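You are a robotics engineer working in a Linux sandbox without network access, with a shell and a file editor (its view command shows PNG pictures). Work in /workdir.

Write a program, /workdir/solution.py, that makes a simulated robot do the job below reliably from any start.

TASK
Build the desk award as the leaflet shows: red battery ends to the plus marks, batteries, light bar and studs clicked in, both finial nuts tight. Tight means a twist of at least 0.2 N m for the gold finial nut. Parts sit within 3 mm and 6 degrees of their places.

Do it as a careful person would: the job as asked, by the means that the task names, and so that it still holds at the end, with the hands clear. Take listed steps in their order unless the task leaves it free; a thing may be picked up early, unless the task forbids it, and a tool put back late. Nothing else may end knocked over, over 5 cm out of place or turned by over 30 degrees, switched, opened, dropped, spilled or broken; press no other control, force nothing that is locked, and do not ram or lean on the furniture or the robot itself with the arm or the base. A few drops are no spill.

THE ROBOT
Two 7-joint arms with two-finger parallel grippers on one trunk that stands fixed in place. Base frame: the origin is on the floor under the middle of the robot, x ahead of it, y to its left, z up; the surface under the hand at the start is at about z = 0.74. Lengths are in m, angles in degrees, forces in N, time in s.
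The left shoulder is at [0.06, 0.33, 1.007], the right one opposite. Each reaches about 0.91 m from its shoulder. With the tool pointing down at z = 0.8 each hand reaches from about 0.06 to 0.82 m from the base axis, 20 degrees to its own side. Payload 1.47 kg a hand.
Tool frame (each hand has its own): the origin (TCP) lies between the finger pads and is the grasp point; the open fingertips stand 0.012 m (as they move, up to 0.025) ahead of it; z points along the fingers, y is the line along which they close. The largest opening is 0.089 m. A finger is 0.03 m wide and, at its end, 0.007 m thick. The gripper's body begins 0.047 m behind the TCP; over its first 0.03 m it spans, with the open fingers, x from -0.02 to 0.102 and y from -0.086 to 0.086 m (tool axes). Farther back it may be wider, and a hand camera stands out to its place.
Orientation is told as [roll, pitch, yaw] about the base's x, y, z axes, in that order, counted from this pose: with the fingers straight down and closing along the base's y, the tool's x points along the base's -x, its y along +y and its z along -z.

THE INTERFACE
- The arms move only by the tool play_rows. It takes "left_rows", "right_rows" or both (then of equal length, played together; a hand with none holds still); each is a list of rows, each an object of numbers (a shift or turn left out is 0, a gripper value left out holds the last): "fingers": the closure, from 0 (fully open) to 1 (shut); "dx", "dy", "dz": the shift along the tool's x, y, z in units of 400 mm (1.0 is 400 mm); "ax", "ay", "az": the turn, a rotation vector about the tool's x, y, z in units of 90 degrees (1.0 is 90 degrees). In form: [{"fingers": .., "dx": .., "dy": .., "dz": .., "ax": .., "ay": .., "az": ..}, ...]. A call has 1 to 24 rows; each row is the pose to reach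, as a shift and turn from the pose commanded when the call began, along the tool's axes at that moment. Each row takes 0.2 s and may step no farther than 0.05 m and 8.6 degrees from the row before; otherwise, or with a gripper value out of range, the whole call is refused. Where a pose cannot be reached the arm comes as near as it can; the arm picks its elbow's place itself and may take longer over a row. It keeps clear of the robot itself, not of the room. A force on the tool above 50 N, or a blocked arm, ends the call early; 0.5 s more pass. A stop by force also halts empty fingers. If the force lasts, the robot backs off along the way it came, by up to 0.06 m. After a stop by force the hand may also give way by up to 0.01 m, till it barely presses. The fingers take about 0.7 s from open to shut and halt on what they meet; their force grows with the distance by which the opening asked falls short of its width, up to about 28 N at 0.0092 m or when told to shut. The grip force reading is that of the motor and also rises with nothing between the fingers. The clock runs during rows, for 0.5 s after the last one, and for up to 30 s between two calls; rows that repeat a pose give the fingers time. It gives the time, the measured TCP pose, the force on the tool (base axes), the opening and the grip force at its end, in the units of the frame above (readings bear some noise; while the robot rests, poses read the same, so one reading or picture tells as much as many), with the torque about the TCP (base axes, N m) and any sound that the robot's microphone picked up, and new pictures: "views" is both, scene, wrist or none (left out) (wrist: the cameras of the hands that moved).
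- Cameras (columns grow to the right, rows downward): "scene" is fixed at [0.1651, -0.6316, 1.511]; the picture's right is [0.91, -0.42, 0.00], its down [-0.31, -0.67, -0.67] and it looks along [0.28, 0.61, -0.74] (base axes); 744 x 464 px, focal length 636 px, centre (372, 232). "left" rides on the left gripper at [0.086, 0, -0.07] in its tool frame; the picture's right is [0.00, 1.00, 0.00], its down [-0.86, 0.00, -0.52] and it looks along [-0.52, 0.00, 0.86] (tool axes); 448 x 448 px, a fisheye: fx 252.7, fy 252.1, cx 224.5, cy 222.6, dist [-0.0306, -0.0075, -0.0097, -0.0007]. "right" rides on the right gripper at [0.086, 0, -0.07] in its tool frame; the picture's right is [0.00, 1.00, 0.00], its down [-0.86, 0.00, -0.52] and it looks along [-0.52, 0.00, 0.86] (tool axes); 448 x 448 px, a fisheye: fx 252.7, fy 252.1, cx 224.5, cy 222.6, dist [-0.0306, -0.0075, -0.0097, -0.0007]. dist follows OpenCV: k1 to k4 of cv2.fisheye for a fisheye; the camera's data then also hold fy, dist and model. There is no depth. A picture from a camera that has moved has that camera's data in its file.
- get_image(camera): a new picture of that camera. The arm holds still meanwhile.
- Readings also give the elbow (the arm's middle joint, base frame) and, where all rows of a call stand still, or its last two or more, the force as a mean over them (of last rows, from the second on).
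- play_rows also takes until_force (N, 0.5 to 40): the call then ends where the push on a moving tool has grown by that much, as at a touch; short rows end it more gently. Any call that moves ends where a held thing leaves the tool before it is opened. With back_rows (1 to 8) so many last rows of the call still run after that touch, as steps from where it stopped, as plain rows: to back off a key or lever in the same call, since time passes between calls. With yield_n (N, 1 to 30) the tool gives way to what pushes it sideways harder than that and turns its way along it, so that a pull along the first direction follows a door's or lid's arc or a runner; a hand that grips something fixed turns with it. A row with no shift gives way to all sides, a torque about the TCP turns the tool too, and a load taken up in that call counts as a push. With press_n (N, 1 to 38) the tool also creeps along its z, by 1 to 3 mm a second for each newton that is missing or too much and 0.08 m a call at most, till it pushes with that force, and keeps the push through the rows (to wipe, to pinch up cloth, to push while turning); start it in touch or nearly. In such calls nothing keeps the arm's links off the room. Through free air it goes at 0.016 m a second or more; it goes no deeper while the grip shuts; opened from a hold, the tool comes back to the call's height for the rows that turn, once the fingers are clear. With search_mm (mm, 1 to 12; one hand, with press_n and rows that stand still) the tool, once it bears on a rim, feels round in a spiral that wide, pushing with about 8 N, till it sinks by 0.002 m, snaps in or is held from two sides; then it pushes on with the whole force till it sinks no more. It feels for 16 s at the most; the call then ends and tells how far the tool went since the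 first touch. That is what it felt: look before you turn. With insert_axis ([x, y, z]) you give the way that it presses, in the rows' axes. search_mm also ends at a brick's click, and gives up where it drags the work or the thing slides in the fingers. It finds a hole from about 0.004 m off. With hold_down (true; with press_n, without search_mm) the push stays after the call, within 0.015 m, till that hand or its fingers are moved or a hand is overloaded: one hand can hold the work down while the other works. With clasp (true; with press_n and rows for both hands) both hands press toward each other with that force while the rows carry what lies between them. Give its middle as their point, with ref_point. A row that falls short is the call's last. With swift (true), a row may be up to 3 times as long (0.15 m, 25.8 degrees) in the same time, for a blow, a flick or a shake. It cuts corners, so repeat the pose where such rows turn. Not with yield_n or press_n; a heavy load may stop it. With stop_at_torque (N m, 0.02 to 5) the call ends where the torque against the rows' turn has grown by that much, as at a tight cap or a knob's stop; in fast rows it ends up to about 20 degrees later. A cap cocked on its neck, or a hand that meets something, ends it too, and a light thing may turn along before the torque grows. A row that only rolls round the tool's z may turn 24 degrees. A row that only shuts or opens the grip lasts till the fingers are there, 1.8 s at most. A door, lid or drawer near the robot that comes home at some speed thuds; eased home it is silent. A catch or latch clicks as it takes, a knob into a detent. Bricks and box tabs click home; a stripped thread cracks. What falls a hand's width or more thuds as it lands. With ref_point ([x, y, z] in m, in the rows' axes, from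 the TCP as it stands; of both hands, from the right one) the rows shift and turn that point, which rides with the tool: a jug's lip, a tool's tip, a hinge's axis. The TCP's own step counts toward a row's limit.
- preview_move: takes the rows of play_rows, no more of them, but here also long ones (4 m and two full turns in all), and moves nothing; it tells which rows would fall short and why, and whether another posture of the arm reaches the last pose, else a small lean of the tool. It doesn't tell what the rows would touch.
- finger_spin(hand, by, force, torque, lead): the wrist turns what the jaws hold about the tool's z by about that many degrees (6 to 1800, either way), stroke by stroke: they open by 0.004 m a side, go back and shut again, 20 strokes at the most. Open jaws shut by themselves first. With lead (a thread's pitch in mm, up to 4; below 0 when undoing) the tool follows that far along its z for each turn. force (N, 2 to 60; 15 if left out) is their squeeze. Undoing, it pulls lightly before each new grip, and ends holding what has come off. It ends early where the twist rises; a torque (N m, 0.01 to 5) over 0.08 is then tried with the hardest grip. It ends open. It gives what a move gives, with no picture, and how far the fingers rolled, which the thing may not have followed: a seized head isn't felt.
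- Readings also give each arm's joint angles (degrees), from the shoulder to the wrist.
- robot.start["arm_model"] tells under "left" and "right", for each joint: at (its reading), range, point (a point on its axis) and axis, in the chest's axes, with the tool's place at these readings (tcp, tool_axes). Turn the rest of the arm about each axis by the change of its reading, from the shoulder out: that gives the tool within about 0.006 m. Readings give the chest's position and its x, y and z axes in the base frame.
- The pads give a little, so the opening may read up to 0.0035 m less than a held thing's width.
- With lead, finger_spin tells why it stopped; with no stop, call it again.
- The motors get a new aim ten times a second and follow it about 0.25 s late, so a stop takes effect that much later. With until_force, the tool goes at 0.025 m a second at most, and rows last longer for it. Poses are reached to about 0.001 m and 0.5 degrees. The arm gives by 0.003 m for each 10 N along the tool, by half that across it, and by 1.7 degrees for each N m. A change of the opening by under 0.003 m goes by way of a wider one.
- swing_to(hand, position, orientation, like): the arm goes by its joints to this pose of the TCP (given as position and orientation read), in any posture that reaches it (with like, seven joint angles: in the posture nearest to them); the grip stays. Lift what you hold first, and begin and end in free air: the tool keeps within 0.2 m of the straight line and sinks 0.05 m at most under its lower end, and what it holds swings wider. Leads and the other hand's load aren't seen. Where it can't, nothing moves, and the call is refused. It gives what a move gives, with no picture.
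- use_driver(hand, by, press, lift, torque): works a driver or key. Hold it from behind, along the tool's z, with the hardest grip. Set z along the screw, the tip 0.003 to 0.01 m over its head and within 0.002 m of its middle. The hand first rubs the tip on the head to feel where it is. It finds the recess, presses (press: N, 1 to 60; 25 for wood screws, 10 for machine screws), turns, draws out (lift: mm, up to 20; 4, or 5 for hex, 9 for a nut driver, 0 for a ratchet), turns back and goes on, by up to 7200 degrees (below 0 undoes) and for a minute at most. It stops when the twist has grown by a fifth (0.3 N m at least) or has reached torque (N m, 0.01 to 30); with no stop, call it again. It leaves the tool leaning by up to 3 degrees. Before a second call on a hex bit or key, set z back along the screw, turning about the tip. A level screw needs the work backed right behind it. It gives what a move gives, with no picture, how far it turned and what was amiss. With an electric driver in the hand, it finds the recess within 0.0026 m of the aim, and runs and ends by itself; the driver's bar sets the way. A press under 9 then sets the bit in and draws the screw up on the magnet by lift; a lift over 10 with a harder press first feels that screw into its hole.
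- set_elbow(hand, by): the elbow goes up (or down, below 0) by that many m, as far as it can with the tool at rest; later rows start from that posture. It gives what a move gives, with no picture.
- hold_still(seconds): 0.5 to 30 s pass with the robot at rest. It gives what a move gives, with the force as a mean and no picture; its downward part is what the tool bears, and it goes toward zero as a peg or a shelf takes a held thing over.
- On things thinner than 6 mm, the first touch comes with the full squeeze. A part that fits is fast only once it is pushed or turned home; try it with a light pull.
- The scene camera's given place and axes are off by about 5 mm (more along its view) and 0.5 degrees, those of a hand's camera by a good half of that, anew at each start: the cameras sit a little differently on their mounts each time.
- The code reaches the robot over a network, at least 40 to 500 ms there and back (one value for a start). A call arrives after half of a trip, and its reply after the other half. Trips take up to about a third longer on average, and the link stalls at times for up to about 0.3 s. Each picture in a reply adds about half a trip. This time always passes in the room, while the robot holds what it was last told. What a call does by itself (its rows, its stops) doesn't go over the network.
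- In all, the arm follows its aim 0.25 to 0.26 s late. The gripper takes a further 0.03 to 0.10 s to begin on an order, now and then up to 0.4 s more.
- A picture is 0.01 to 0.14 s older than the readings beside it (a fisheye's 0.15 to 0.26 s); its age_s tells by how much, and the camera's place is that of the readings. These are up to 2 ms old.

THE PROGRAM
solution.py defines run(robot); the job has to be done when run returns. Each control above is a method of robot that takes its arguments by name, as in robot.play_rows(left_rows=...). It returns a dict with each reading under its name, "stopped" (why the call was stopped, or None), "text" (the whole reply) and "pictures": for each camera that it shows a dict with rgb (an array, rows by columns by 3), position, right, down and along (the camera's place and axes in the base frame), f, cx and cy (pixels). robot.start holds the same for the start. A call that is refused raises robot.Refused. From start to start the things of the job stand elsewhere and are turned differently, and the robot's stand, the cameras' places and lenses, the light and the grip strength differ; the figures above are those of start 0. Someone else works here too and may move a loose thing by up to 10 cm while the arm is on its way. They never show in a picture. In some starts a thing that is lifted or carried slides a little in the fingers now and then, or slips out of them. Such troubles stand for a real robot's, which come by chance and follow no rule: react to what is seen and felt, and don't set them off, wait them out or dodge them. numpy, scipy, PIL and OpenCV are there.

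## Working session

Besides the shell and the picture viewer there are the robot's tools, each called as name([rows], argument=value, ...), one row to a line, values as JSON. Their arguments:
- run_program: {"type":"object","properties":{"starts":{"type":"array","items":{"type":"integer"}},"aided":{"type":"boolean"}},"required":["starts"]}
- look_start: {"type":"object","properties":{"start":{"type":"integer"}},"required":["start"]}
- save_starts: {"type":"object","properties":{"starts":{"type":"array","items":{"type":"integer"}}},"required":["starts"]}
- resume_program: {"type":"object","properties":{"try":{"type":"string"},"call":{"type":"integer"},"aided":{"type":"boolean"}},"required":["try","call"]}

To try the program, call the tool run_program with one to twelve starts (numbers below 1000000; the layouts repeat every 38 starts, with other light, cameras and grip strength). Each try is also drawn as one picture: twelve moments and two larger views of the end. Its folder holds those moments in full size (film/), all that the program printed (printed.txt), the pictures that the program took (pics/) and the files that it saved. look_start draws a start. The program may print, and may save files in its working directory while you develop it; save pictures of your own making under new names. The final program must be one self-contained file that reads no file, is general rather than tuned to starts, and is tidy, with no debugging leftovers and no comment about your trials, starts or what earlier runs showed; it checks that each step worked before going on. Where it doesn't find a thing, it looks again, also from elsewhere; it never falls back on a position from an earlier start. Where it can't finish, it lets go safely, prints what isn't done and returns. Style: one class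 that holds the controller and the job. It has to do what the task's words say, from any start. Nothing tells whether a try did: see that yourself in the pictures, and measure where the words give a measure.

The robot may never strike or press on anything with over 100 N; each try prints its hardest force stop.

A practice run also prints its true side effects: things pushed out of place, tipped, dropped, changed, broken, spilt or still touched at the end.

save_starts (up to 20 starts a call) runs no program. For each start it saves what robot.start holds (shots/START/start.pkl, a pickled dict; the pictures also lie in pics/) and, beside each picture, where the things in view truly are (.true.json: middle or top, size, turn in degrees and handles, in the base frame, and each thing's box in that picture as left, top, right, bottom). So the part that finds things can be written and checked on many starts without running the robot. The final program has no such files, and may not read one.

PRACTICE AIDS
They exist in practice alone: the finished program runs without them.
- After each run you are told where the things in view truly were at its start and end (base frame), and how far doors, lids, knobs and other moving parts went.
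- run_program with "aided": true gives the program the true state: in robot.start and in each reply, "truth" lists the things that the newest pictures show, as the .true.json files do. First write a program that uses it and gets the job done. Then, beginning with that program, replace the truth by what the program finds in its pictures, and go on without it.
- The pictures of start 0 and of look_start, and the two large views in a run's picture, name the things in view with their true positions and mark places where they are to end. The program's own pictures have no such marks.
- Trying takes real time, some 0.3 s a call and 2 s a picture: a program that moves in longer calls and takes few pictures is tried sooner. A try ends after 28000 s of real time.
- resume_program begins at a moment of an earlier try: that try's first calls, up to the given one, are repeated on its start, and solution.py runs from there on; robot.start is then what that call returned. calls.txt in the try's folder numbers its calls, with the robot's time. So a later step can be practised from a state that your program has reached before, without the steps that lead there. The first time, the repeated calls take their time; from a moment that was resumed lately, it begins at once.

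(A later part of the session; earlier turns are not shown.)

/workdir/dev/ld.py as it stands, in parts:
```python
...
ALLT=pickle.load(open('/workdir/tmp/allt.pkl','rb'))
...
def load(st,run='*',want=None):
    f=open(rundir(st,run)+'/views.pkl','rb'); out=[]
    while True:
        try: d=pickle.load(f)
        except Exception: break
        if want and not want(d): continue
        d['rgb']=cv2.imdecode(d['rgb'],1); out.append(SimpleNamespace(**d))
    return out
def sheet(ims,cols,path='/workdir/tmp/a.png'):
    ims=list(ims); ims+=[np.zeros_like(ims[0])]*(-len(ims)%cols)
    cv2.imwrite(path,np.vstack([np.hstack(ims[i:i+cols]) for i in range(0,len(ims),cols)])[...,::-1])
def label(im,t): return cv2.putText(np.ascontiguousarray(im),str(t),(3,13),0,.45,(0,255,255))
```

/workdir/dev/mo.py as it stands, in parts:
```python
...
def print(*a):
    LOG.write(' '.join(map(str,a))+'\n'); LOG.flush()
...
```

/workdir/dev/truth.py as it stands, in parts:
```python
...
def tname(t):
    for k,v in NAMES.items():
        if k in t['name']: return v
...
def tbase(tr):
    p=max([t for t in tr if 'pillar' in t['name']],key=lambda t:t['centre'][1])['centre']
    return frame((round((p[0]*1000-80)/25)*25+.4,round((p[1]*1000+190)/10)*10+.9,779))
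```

```bash
cd /workdir && cat src/c_plan.py
```

```text
    # ------------------------------------------------------------ planning

    def ground(self, points):
        """The height of the mat or the table under the points."""
        x, y = (points[..., k] - self.base.pose[k, 3] for k in (0, 1))
        on_mat = (x > MAT[0][0]) & (x < MAT[0][1]) & (y > MAT[1][0]) & (y < MAT[1][1])
        return np.where(on_mat, MAT_TOP, TABLE_TOP)

    def relief(self, left_out=None):
        """Height maps of the bench (1 mm cells, in tenths of a mm), with all things grown by each of the margins."""
        layers = np.empty((len(MARGINS), *MAP_SIZE), np.uint16)
        if self.base.pose is None:
            layers[:, :560], layers[:, 560:] = 9400, 10200
            return layers

        def paint(heights, corners, height):
            cells = (corners[:, :2] - MAP_CORNER)[:, ::-1]
            cv2.fillConvexPoly(heights, cv2.convexHull(np.round(8 * cells).astype(np.int32)), int(10 * height), shift=3)

        def patch(xs, ys):
            return carry(self.base.pose, [(x, y, 0) for x in xs for y in ys])

        floor, heights = np.full(MAP_SIZE, 10 * TABLE_TOP, np.uint16), np.zeros(MAP_SIZE, np.uint16)
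        paint(floor, patch(*MAT), MAT_TOP)
        for x in range(0, LEAFLET.run, 3):
            paint(heights, patch((LEAFLET.foot + x, LEAFLET.foot + LEAFLET.run + 30), LEAFLET.ys),
                  MAT_TOP + (x + 3) * LEAFLET.rise / LEAFLET.run)
        paint(heights, carry(self.base.pose, self.base.solid.blocks[0].corners), BASE_TOP)
        paint(heights, patch(around(-26, 62), (-100, 100)), BASE_TOP - 21)
        blocks = [carry(self.base.pose, block.corners) for block in self.tray.blocks + self.base.solid.blocks[2:]]
        blocks += [carry(thing.pose, block.corners) for thing in self.loose + self.placed if thing is not left_out
                   for block in thing.solid.blocks]
        for corners in sorted(blocks, key=lambda corners: corners[:, 2].max()):
            paint(heights, corners, corners[:, 2].max())
        for layer, margin in zip(layers, MARGINS):
            grown = cv2.dilate(heights, np.ones((2 * margin - 1,) * 2, np.uint8))
            layer[:] = cv2.max(cv2.add(grown, 10 * int(margin) - 5), cv2.add(floor, 8 if margin < 10 else 140))
        return layers

    @staticmethod
    def list_grips(kind):
        """Every tool pose, in the part's frame, with which the part can be held."""
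        grips = []
        for way in kind.pinches:
            down = -Z if abs(way.axis[2]) < 0.5 else Y
            for angle in list(range(-180, 180, 15)) + [-8, 8]:
                approach = carry(frame(turn=angle * way.axis), down)
                askew = abs((angle + 45) % 90 - 45)
                for closing in (way.axis, -way.axis):
                    turned = np.eye(4)
                    turned[:3, :3] = np.stack([np.cross(closing, approach), closing, approach], 1)
                    grips += [
                        (moved(turned, spot + turned[:3, :3] @ (aside, 0, bite - tip_reach(way.width))), way.width,
                         way.fitting and abs(angle) <= kind.tilts and not (aside and kind.centred),
                         0.3 * i + 0.9 * k + abs(aside) / (10 if askew > 10 else 5) + askew / 45)
                        for i, spot in enumerate(way.spots) for k, bite in enumerate(way.bites) if bite > 1.2 or askew < 10
                        for aside in (0, -7, 7, -11, 11)]
        poses, widths, fitting, costs = map(np.array, zip(*grips))
        return SimpleNamespace(poses=poses, widths=widths, fitting=fitting, costs=costs)

    @staticmethod
    def strain(hand, tools):
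        """How awkward these tool poses are for an arm; infinite where it cannot take them."""
        along = tools[..., :3, 2]
        flange = tools[..., :3, 3] - 247 * along - SHOULDER[hand]
        forearm = flange - 200 * Z
        ahead = unit(forearm - np.sum(forearm * along, -1, keepdims=True) * along)
        reach = length(flange - 76 * ahead)
        twist = np.degrees(np.arccos(np.clip(np.sum(ahead * tools[..., :3, 0], -1), -1, 1)))
        bend = np.sum(unit(forearm) * along, -1)
        cost = ((np.maximum(twist - 90, 0) / 30) ** 2 + twist / 400 + np.maximum(reach - 610, 0) / 15
                + np.maximum(170 - reach, 0) / 25 + np.maximum(bend - 0.85, 0) * 30)
        return np.where((reach > 641) | (reach < 100) | (twist > 138) | (flange[..., 0] < 40), np.inf, cost)

    @staticmethod
    def crowding(stop, tool, width):
        """The cost of the nearest obstacle as the hand comes and goes at a stop, and the opening to use there."""
        best = (np.inf, None)
        for penalty, spare in ((0, 18), (0.7, 12), (2, 7)) if stop.picking else ((0, 9), (0.7, 5)):
            opening = min(round(width + spare), round(WIDEST))
            points = carry(tool, hand_points(opening, round(width)))
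            clear = leeway(stop.relief[:3], points) > 0
            if clear[0] and stop.loose and slant(-tool[:3, 2]) > 5:
                clear &= leeway(stop.relief[:3], np.vstack([points - back * tool[:3, 2] for back in (20, 45)])) > 0
            best = min(best, (penalty + (np.inf, 3, 0.8, 0)[clear.sum()], opening), key=lambda option: option[0])
            if best[0] <= penalty + 0.7:
                break
        return best

    @staticmethod
    def stop(poses, relief, costs=0, picking=False, loose=True, above=45):
        """A place where a part is taken or let go: the poses that it may have there and what stands near."""
        return SimpleNamespace(poses=np.array(poses), relief=relief, costs=costs, picking=picking, loose=loose, above=above)

    def rough_costs(self, hand, stop, grips, widths):
        """The least that each grip can cost with each pose of a stop."""
        tilt = slant(-np.einsum('sij,gj->gsi', stop.poses[:, :3, :3], grips[:, :3, 2]))
        cost = np.full(tilt.shape, np.inf)
        for width in np.unique(widths):
            pairs = np.argwhere((tilt < 66) & (widths == width)[:, None])
            for first in range(0, len(pairs), 2000):
                g, s = pairs[first:first + 2000].T
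                tools = stop.poses[s] @ grips[g]
                strain = np.maximum(self.strain(hand, tools), self.strain(hand, moved(tools, stop.above * Z)))
                near = np.flatnonzero(np.isfinite(strain))
                points = carry(tools[near], hand_points(round(width + 5), round(width), True))
                near = near[leeway(stop.relief[:1], points)[0] > 0]
                cost[g[near], s[near]] = strain[near] + (tilt[g[near], s[near]] / (28 if stop.loose else 18)) ** 2
        return cost + stop.costs

    def choose(self, hand, part, stops, limit=30, allowed=True):
        """The cheapest grip that works at all the stops, with the part's pose and the opening at each, or None."""
        grips = self.grips[part.name]
        usable, costs = np.flatnonzero((grips.fitting | all(stop.loose for stop in stops)) & allowed), []
        for stop in stops:
            cost = self.rough_costs(hand, stop, grips.poses[usable], grips.widths[usable])
            kept = np.isfinite(cost).any(1)
            usable, costs = usable[kept], [each[kept] for each in costs + [cost]]
        hopes, best, patience = grips.costs[usable] + sum(cost.min(1) for cost in costs), None, 300
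        for g in np.argsort(hopes):
            if hopes[g] > limit or patience <= 0:
                break
            patience -= 12 if best else 1
            plan = SimpleNamespace(hand=hand, part=part, index=usable[g], grip=grips.poses[usable[g]], poses=[],
                                   width=grips.widths[usable[g]], cost=grips.costs[usable[g]], openings=[], which=[])
            if gap(hand_boxes(plan.width + 2), plan.grip, part.solid.cloud) < 0.3:
                continue
            for stop, cost in zip(stops, costs):
                least, opening, which = np.inf, None, 0
                for s in np.argsort(cost[g])[:12]:
                    if cost[g, s] < least - 0.3 and plan.cost < limit:
                        extra, width = self.crowding(stop, stop.poses[s] @ plan.grip, plan.width)
                        if cost[g, s] + extra < least:
                            least, opening, which = cost[g, s] + extra, width, s
                plan.cost += least
                plan.poses.append(stop.poses[which])
                plan.openings.append(opening)
                plan.which.append(which)
            if plan.cost < limit:
                best, limit = plan, plan.cost - 0.2
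        return best

    def source(self, part, relief, pose=None):
        pose = part.pose if pose is None else pose
        return self.stop([pose @ twin for twin in self.kit[part.name].alike], relief, picking=True)

    def seat(self, step, relief):
        """The stop at a part's place in the award."""
        kind = self.kit[step[0]]
        poses = [self.goal(step) @ twin @ frame(turn=roll * X) for twin in kind.alike for roll in kind.rolls]
        return self.stop(poses, relief, loose=False, above=self.entry(step) + 14)

    def goal(self, step):
        return self.base.pose @ frame(step[1], step[2] * Z)

    def entry(self, step):
        """How far above its place a part first meets what guides it there."""
        bottom = step[1][2] + self.kit[step[0]].solid.bounds[0, 2]
        mouth = {'battery': -3, 'cover': 0, 'stud': 18, 'light bar': 0, 'pillar': 137, 'beam': 137, 'crest': 129, 'nut': 137}
        return mouth.get(step[0], 115) - bottom

    def resting_poses(self, part, turned, relief):
        """Poses in which the part, turned so, can be set down on free and level spots between the arms."""
        room = 2 * cv2.distanceTransform((relief[0, ::2, ::2] < 10 * MAT_TOP + 15).astype(np.uint8), cv2.DIST_L2, 5)
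        spots = np.array([(x, y, 0.0) for x in range(250, 600, 14) for y in range(-420, 421, 14)])
        poses = []
        for yaw in range(0, 360, 30):
            turn = frame(turn=yaw * Z) @ turned
            corners = carry(turn, part.solid.corners)
            places = spots[:, None] + carry(turn, part.solid.skin[::len(part.solid.skin) // 40])
            cells = ((places[..., :2] - MAP_CORNER) / 2).astype(int)
            space = room[cells[..., 0], cells[..., 1]].min(1)
            rim = spots[:, None] + [corners.min(0) - 10, corners.max(0) + 10]
            heights = self.ground(rim)
            good = (heights[:, 0] == heights[:, 1]) & (space > 14) & (rim[:, 0, 0] > self.base.pose[0, 3] - 235)
            merit = np.minimum(space, 50) - np.abs(spots[:, 1]) / 12 - np.abs(spots[:, 0] - 350) / 15
            for _ in range(4):
                if good.any():
                    best = np.flatnonzero(good)[merit[good].argmax()]
                    poses.append(moved(turn, spots[best] + (heights[best, 0] - corners[:, 2].min()) * Z))
                    good &= length(spots - spots[best]) > 90
        return np.array(poses)

    def plan_relay(self, step, part):
        """A plan that sets the part down upright where one of the arms can then take it to its place."""
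        relief = self.relief(part)
        source, seat = self.source(part, relief), self.seat(step, relief)
        rests, plans = self.resting_poses(part, frame(), relief), []
        for second in HANDS:
            if len(rests) == 0 or not self.choose(second, part, [seat]):
                continue
            out = rests[:, :3, 3] - SHOULDER[second]
            costs = self.strain(second, np.array([tool_pose(rest[:3, 3] + 80 * Z, bearing(o)) for rest, o in zip(rests, out)]))
            for first in HANDS:
                for _ in range(4):
                    plan = self.choose(first, part, [source, self.stop(rests, relief, costs)])
                    onward = plan and self.choose(second, part, [self.source(part, relief, plan.poses[1]), seat])
                    if onward:
                        plan.cost, plan.kind = plan.cost + onward.cost + 3, 'relay'
                        plans.append(plan)
                    if not plan or onward and onward.cost < 6:
                        break
                    costs[plan.which[1]] = np.inf
        return plans

    def plan(self, step, parts):
        """How to go on with a step: fit one of the parts at once, or first set it down where that can be done."""
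        plans = []
        for part in parts:
            relief = self.relief(part)
            stops = [self.source(part, relief), self.seat(step, relief)]
            plans += filter(None, [self.choose(hand, part, stops) for hand in HANDS])
        for plan in plans:
            plan.kind = 'fit'
        for part in parts:
            if min((plan.cost for plan in plans), default=np.inf) > 11:
                plans += self.plan_relay(step, part)
        return min(plans, key=lambda plan: plan.cost, default=None)
```

```bash
cd /workdir; for f in dev/mk.sh dev/devbase.py dev/epi_data.py dev/ld.py dev/truth.py dev/t_plan.py dev/fit0.py dev/fitbase.py; do echo "=== $f"; cat $f; done
```

```text
=== dev/mk.sh
#!/bin/bash
# mk.sh [epilogue]  -> solution.py
cd /workdir
if [ -z "$1" ]; then cat src/[a-z]_*.py > solution.py
else (echo "import os; os.environ['OMP_NUM_THREADS']=os.environ['OPENBLAS_NUM_THREADS']='1'"; cat src/[a-y]_*.py dev/devbase.py dev/epi_$1.py) > solution.py; fi
python -m py_compile solution.py && wc -l solution.py
=== dev/devbase.py

import os, pickle, time, traceback
exec(open('/workdir/dev/truth.py').read())
LOG=open('log.txt','w')
def log(*a):
    LOG.write(' '.join(str(np.round(x,1).tolist()) if isinstance(x,(np.ndarray,np.floating,float)) else str(x) for x in a)+'\n'); LOG.flush()
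class Dev(AwardBuilder):
    def __init__(s,robot):
        s.n=0; s.tag=''; s.nv=0; s.vf=open('views.pkl','wb'); s.truth=robot.start.get('truth')
        s.number=int(os.getcwd().split('start')[-1].split('_')[0])
        super().__init__(robot)
    def call(s,control,**k):
        s.n+=1
        r=super().call(control,**k)
        extra={a:v for a,v in r.items() if not a.startswith(('left_','right_','chest','left j','right j','stopped')) and a not in ('text','t','truth','pictures','taken','stops so far')}
        if extra or r['stopped'] and 'as was asked' not in r['stopped']: log('   >>',s.n,control,(r['stopped'] or '')[:110],str(extra)[:260])
        return r
    def view_of(s,hand,reply):
        v=super().view_of(hand,reply); v.number=s.nv; s.nv+=1
        d=dict(v.__dict__); d.update(rgb=cv2.imencode('.png',v.rgb,[cv2.IMWRITE_PNG_COMPRESSION,1])[1],tag=s.tag,call=s.n,truth=reply.get('truth'),joints=s.state[hand+'_joint angles'],t=s.state['t'])
        v.truth=reply.get('truth')
        pickle.dump(d,s.vf); s.vf.flush()
        return v
=== dev/epi_data.py
def run(robot):
    b=Dev(robot); tr=pickle.load(open('/workdir/tmp/allt.pkl','rb'))[b.number%38]
    b.tag='survey'
    for h in HANDS: b.survey_views(h)
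    b.base.pose=tbase(tr)
    for t in tr:
        n=tname(t); p=SimpleNamespace(name=n,solid=b.kit[n].solid,pose=tpose(t),t=t); b.loose.append(p)
        if t['tilt']>80: p.pose=p.pose@frame(turn=90*X)
        c=carry(p.pose,p.solid.corners); p.pose[2,3]+=(b.ground(c)-c[:,2]).max()
    b.tag='base'
    for h in HANDS[::-1]: b.base_views(h)
    todo=[]
    for i,p in enumerate(b.loose):
        if p.name in('pillar','crest','blue panel','beam') and (b.number+i)%2 and not p.t['tilt']: continue
        plans=[q for q in (b.choose(h,p,[b.source(p,b.relief(p))]) for h in HANDS) if q]
        if plans:
            q=min(plans,key=lambda q:q.cost+abs(p.pose[1,3]-SHOULDER[q.hand][1])/1000); todo.append((q.hand,-SIDE[q.hand]*0+p.pose[1,3],i,q.poses[0]@q.grip,q.openings[0]))
        else:
            h=HANDS[int(p.pose[1,3]<0)]; log('no plan',p.name,p.pose[:3,3]); todo.append((h,p.pose[1,3],i,tool_pose(p.pose[:3,3]+25*Z,bearing(p.pose[:3,3]-SHOULDER[h])),45))
    for h,_,i,tool,op in sorted(todo,key=lambda x:x[:3]):
        b.tag='close %d'%i
        try: b.use(h); b.close_views(h,tool,op)
        except RuntimeError as e: log('FAIL',h,b.loose[i].name,tool[:3,3],heading_and_lean(tool),b.state[h+'_joint angles'],e)
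    log('end',b.state['t'],'cpu',time.process_time())
=== dev/ld.py
import os; os.environ['OMP_NUM_THREADS']=os.environ['OPENBLAS_NUM_THREADS']='1'
import pickle,glob,time,sys
_src=''.join(open(f).read() for f in sorted(glob.glob('/workdir/src/[a-y]_*.py')))
open('/tmp/_cat.py','w').write(_src)
exec(compile(_src,'/tmp/_cat.py','exec')); exec(open('/workdir/dev/truth.py').read())
cv2.setNumThreads(1)
ALLT=pickle.load(open('/workdir/tmp/allt.pkl','rb'))
def rundir(st,run='*'): return sorted(d for d in glob.glob(f'/workdir/runs/{run}_start{st}') if os.path.exists(d+'/views.pkl'))[0 if run=='*' else -1]
def load(st,run='*',want=None):
    f=open(rundir(st,run)+'/views.pkl','rb'); out=[]
    while True:
        try: d=pickle.load(f)
        except Exception: break
        if want and not want(d): continue
        d['rgb']=cv2.imdecode(d['rgb'],1); out.append(SimpleNamespace(**d))
    return out
def sheet(ims,cols,path='/workdir/tmp/a.png'):
    ims=list(ims); ims+=[np.zeros_like(ims[0])]*(-len(ims)%cols)
    cv2.imwrite(path,np.vstack([np.hstack(ims[i:i+cols]) for i in range(0,len(ims),cols)])[...,::-1])
def label(im,t): return cv2.putText(np.ascontiguousarray(im),str(t),(3,13),0,.45,(0,255,255))
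=== dev/truth.py
NAMES={'battery cell':'battery','cover':'cover','stud':'stud','light':'light bar','pillar':'pillar','play':'blue panel','rail':'rail','name':'name panel','beam':'beam','crest':'crest','nut':'nut'}
def tname(t):
    for k,v in NAMES.items():
        if k in t['name']: return v
def tpose(t): return frame(1000*np.array(t['centre']),t['yaw']*Z)
def tbase(tr):
    p=max([t for t in tr if 'pillar' in t['name']],key=lambda t:t['centre'][1])['centre']
    return frame((round((p[0]*1000-80)/25)*25+.4,round((p[1]*1000+190)/10)*10+.9,779))
=== dev/t_plan.py
import time,sys,pickle
exec(''.join(open('/workdir/src/'+f).read() for f in ('a_geom.py','b_motion.py','c_plan.py'))+open('/workdir/dev/truth.py').read())
A=pickle.load(open('/workdir/tmp/allt.pkl','rb'))
t=time.time(); b=AwardBuilder(SimpleNamespace(start={})); print(time.time()-t,{n:len(g.poses) for n,g in b.grips.items()})
for s in map(int,sys.argv[1:]):
    b.base.pose=tbase(A[s]); b.placed=[]; b.loose=[]
    for t in A[s]:
        n=tname(t); p=SimpleNamespace(name=n,solid=b.kit[n].solid,pose=tpose(t)); b.loose.append(p)
        if t['tilt']>80: p.pose=p.pose@frame(turn=90*X)
        c=carry(p.pose,p.solid.corners); p.pose[2,3]+=(b.ground(c)-c[:,2]).max()
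    b.loose.append(SimpleNamespace(name='light bar',solid=b.kit['light bar'].solid,pose=frame(b.base.pose[:3,3]+(-180,0,-22),90*Z)))
    out=[]; t0=time.time()
    for step in STEPS:
        for k in range(3):
            t=time.time(); p=b.plan(step,[q for q in b.loose if q.name==step[0]])
            if not p: out.append(step[0][:4]+':NONE'); break
            tl=[slant(-(q@p.grip)[:3,2]) for q in p.poses]
            out.append('%s:%s%.0f%s'%(step[0][:4],p.hand[0],p.cost,('' if max(tl)<1 else '(%d,%d)'%tuple(np.round(tl)))+('' if p.kind=='fit' else '>'))+('[%.0fs]'%(time.time()-t) if time.time()-t>3 else ''))
            p.part.pose=p.poses[1]
            if p.kind=='fit': p.part.pose=b.goal(step); b.loose=[q for q in b.loose if q is not p.part]; b.placed.append(p.part); break
    print(s,'%.0fs'%(time.time()-t0),' '.join(out))
=== dev/fit0.py
from vz import *
import glob, pickle
from scipy.spatial.transform import Rotation as Rot
from scipy.optimize import least_squares
from scipy.ndimage import map_coordinates
def segs(a,b,n,trim=.08):
    a=np.array(a,float);b=np.array(b,float);u=np.linspace(trim,1-trim,n)[:,None]
    return a+(b-a)*u,np.tile((b-a)/np.linalg.norm(b-a),(n,1))
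def rect(cx,cy,z,hx,hy,nx,ny):
    c=[(cx-hx,cy-hy,z),(cx+hx,cy-hy,z),(cx+hx,cy+hy,z),(cx-hx,cy+hy,z)]
    return [segs(c[i],c[(i+1)%4],nx if i%2==0 else ny,.15 if (nx if i%2==0 else ny)<6 else .05) for i in range(4)]
def adj(c,e):
    d=Cam.__new__(Cam); d.__dict__=dict(c.__dict__)
    d.p=c.p+c.R.T@e[:3]; d.R=Rot.from_rotvec(e[3:]).as_matrix()@c.R
    return d
def feat(rgb):
    f=cv2.GaussianBlur(rgb.astype(np.float32),(0,0),0.7)
    return f
def search(c,P,T,rng):
    if not hasattr(c,'F'): c.F=feat(c.rgb)
    uv=c.proj(P); t=c.proj(P+T*1e-4)-uv; t/=np.linalg.norm(t,axis=1,keepdims=True)+1e-12
    n=np.stack([-t[:,1],t[:,0]],1)
    s=np.arange(-rng-1.5,rng+1.51,.5)
    acc=0
    for o in (-1.5,0,1.5):
        q=(uv[:,None]+n[:,None]*s[None,:,None]+t[:,None]*o).astype(np.float32)
        acc=acc+cv2.remap(c.F,q[...,0],q[...,1],cv2.INTER_CUBIC)
    acc/=3
    g=np.linalg.norm(acc[:,2:]-acc[:,:-2],axis=-1); s=s[1:-1]
    pk=(g[:,1:-1]>=g[:,:-2])&(g[:,1:-1]>g[:,2:])
    sc=g[:,1:-1]*pk*np.exp(-.5*(s[1:-1]/(rng*.7))**2)
    i=sc.argmax(1)+1; r=np.arange(len(i))
    a,b,d=g[r,i-1],g[r,i],g[r,i+1]
    off=s[i]+.5*np.clip(.5*(a-d)/(a-2*b+d-1e-9),-1,1)
    w=np.clip(b*(sc.max(1)>0)/25,0,1)**1.0*(b>6)
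    w*=(uv[:,0]>5)&(uv[:,0]<443)&(uv[:,1]>5)&(uv[:,1]<360)&(np.hypot(uv[:,0]-224,uv[:,1]-224)<235)
    return uv+n*off[:,None],n,w
def fingers_mask(uv):
    return (uv[:,1]>255)&((uv[:,0]<150)|(uv[:,0]>300))
=== dev/fitbase.py
from fit0 import *
G=dict(x0=0.002,y0=0.,top=.781,hx=.06,hy=.115,wx=-.026,whx=.024,why=.1,floor=.764,sx=.031,shx=.008,shy=.0555,sd=.006,ky=.075,kh=.014,kd=.005,lx=-.0085,lhx=.006,lhy=.085,rr=.003,rtop=.912,kx=.031,ry=.075,rx=.031)
keys=list(G)
def model(g,cp):
    E=[];t=g['top']
    E+=rect(0,0,t,g['hx'],g['hy'],10,20)
    def pocket(cx,cy,hx,hy,d,nx,ny):
        rim=rect(cx,cy,t,hx,hy,nx,ny); fl=rect(cx,cy,t-d,hx,hy,nx,ny)
        # wall i visible if the camera is on its inner side
        vis=[cp[1]-(cy-hy),(cx+hx)-cp[0],(cy+hy)-cp[1],cp[0]-(cx-hx)]
        for i in range(4):
            sep=vis[i]/(cp[2]-t)*d
            E.append(rim[i]+(sep>.0015,)); E.append(fl[i]+(sep>.0015,))
    pocket(g['wx'],0,g['whx'],g['why'],t-g['floor'],5,16)
    pocket(g['sx'],0,g['shx'],g['shy'],g['sd'],3,12)
    for s in (1,-1): pocket(g['kx'],s*g['ky'],g['kh'],g['kh'],g['kd'],4,4)
    lab=rect(g['lx'],0,g['floor']+.0005,g['lhx'],g['lhy'],3,12)
    ok=(cp[0]-(g['wx']+g['whx']))/(cp[2]-t)*(t-g['floor'])<.001
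    E+=[l+(ok,) for l in lab]
    for s in (1,-1):
        c=np.array([g['rx'],s*g['ry'],0]); d=(c-cp)*[1,1,0]; d/=np.linalg.norm(d); n=np.array([-d[1],d[0],0])
        for k in (1,-1): E.append(segs(c+k*n*g['rr']+[0,0,t+.02],c+k*n*g['rr']+[0,0,g['rtop']],14))
        E.append((np.array([c+d*g['rr']+[0,0,g['rtop']]]*3),np.array([n]*3),True))
    P=np.vstack([e[0] for e in E]);T=np.vstack([e[1] for e in E]);V=np.concatenate([np.full(len(e[0]),e[2] if len(e)>2 else True) for e in E])
    return P,T,V
views=[];org={12:(.473,.08),14:(.423,.08),31:(.423,.03)}
k=0
for st in org:
    for h in ('right','left'):
        for f in sorted(glob.glob(f'../runs/005_start{st}/pics/*_{h}.png'))[1:9]:
            views.append((k,np.array([*org[st],0]),Cam.load(f)))
        k+=1
for n in ('003','005','006','007','009','010','011'): views+=[(4,np.array([.423,.03,0]),Cam.load(f'../runs/006_start31/pics/{n}_right.png'))]*3
for v in views: v[2].F=feat(v[2].rgb)
x=np.concatenate([[G[k] for k in keys],np.zeros(36)])
def un(x): return dict(zip(keys,x)),x[len(keys):].reshape(6,6)
for rng in (7,6,5,4,3,2,2,2,1.5,1.5,1.5):
    g,e=un(x); ms=[]
    for k,o,c in views:
        o=o+[g['x0'],g['y0'],0]; d=adj(c,e[k]); P,T,V=model(g,d.p-o)
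        q,n,w=search(d,P+o,T,rng); w=w*V*~fingers_mask(q); ms.append((q,n,w))
    x0=x.copy()
    def res(x):
        g,e=un(x); r=[]
        for (k,o,c),(q,n,w) in zip(views,ms):
            o=o+[g['x0'],g['y0'],0]; d=adj(c,e[k]); P,T,V=model(g,d.p-o)
            r.append(((d.proj(P+o)-q)*n).sum(1))
        return np.concatenate(r)
    r=res(x); w=np.concatenate([m[2] for m in ms])
    J=np.stack([(res(x+np.eye(len(x))[i]*1e-5)-r)/1e-5 for i in range(len(x))],1)
    dx=np.zeros(len(x))
    for it in range(6):
        rr=r+J@dx; ww=w/(1+(rr/(rng*.25))**2)
        dx=-np.linalg.solve((J.T*ww)@J+np.eye(len(x))*1e4*(np.arange(len(x))<len(keys))*(1e5 if rng>3.5 else 1)+np.eye(len(x)),(J.T*ww)@r)
    x=x+dx
    print(rng,np.median(np.abs(rr[w>.3])),(w>.3).sum())
g,e=un(x)
print({k:float(round(v*1000,2)) for k,v in g.items()})
print(np.round(e[:,:3]*1000,2),np.round(np.degrees(e[:,3:]),2))
pickle.dump((g,e),open('../tmp/basefit.pkl','wb'))
out=[]
for i in (48,51,54,66):
    k,o,c=views[i]; o=o+[g['x0'],g['y0'],0]; d=adj(c,e[k]); P,T,V=model(g,d.p-o)
    im=cv2.resize(gam(c.rgb[90:360,20:430]),None,fx=2,fy=2,interpolation=cv2.INTER_CUBIC)
    for p in d.proj(P+o)[V]: cv2.circle(im,(int((p[0]-20+.5)*2),int((p[1]-90+.5)*2)),1,(0,255,0),-1)
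    out.append(im)
save('../tmp/a.png',np.vstack([np.hstack(out[:2]),np.hstack(out[2:])]))
```

```bash
cd /workdir && sed -i "s/'taken','stops so far')/'taken','stops so far','head pan, tilt')/" dev/devbase.py && cat > /tmp/v.py <<'E'
exec(open('/workdir/dev/ld.py').read())
v=load(38,want=lambda d:d['tag']=='survey')
sheet([label(x.rgb[:400],i) for i,x in enumerate(v)],4)
xs=[]
import collections
R=collections.defaultdict(list)
for s,tr in ALLT.items() if isinstance(ALLT,dict) else enumerate(ALLT):
    b=tbase(tr)[:3,3]
    R['base'].append([*b,0,0])
    for t in tr: R[tname(t)].append([*(1000*np.array(t['centre'])),*(1000*np.array(t['centre'])-b)[:2]])
for k,a in R.items():
    a=np.array(a); print(k,a.min(0).round(),a.max(0).round())
E
timeout 100 python /tmp/v.py
```

```text
base [425. -69. 779.   0.   0.] [575. 131. 779.   0.   0.]
cover [ 260.  119.  757. -198.   88.] [479. 477. 760. -46. 346.]
pillar [ 505. -330.  809.   80. -261.] [ 655.  -60.  809.   80. -191.]
blue panel [499. 180. 784.  74. 249.] [649. 380. 784.  74. 249.]
rail [ 241.   99.  748. -234.  142.] [754. 459. 755. 179. 335.]
name panel [ 244.    0.  746. -231.   19.] [751. 445. 759. 176. 344.]
beam [ 277.  -70.  756. -148.  -61.] [ 474.  131.  756. -101.   50.]
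crest [ 450. -400.  780.   25. -331.] [ 600. -200.  780.   25. -331.]
battery [ 201. -485.  747. -224. -470.] [668. 188. 756. 117. 107.]
stud [ 198. -500.  745. -227. -460.] [669. 121. 754. 139. -10.]
nut [ 200. -527.  754. -225. -462.] [651. 184. 763. 169. 103.]
```

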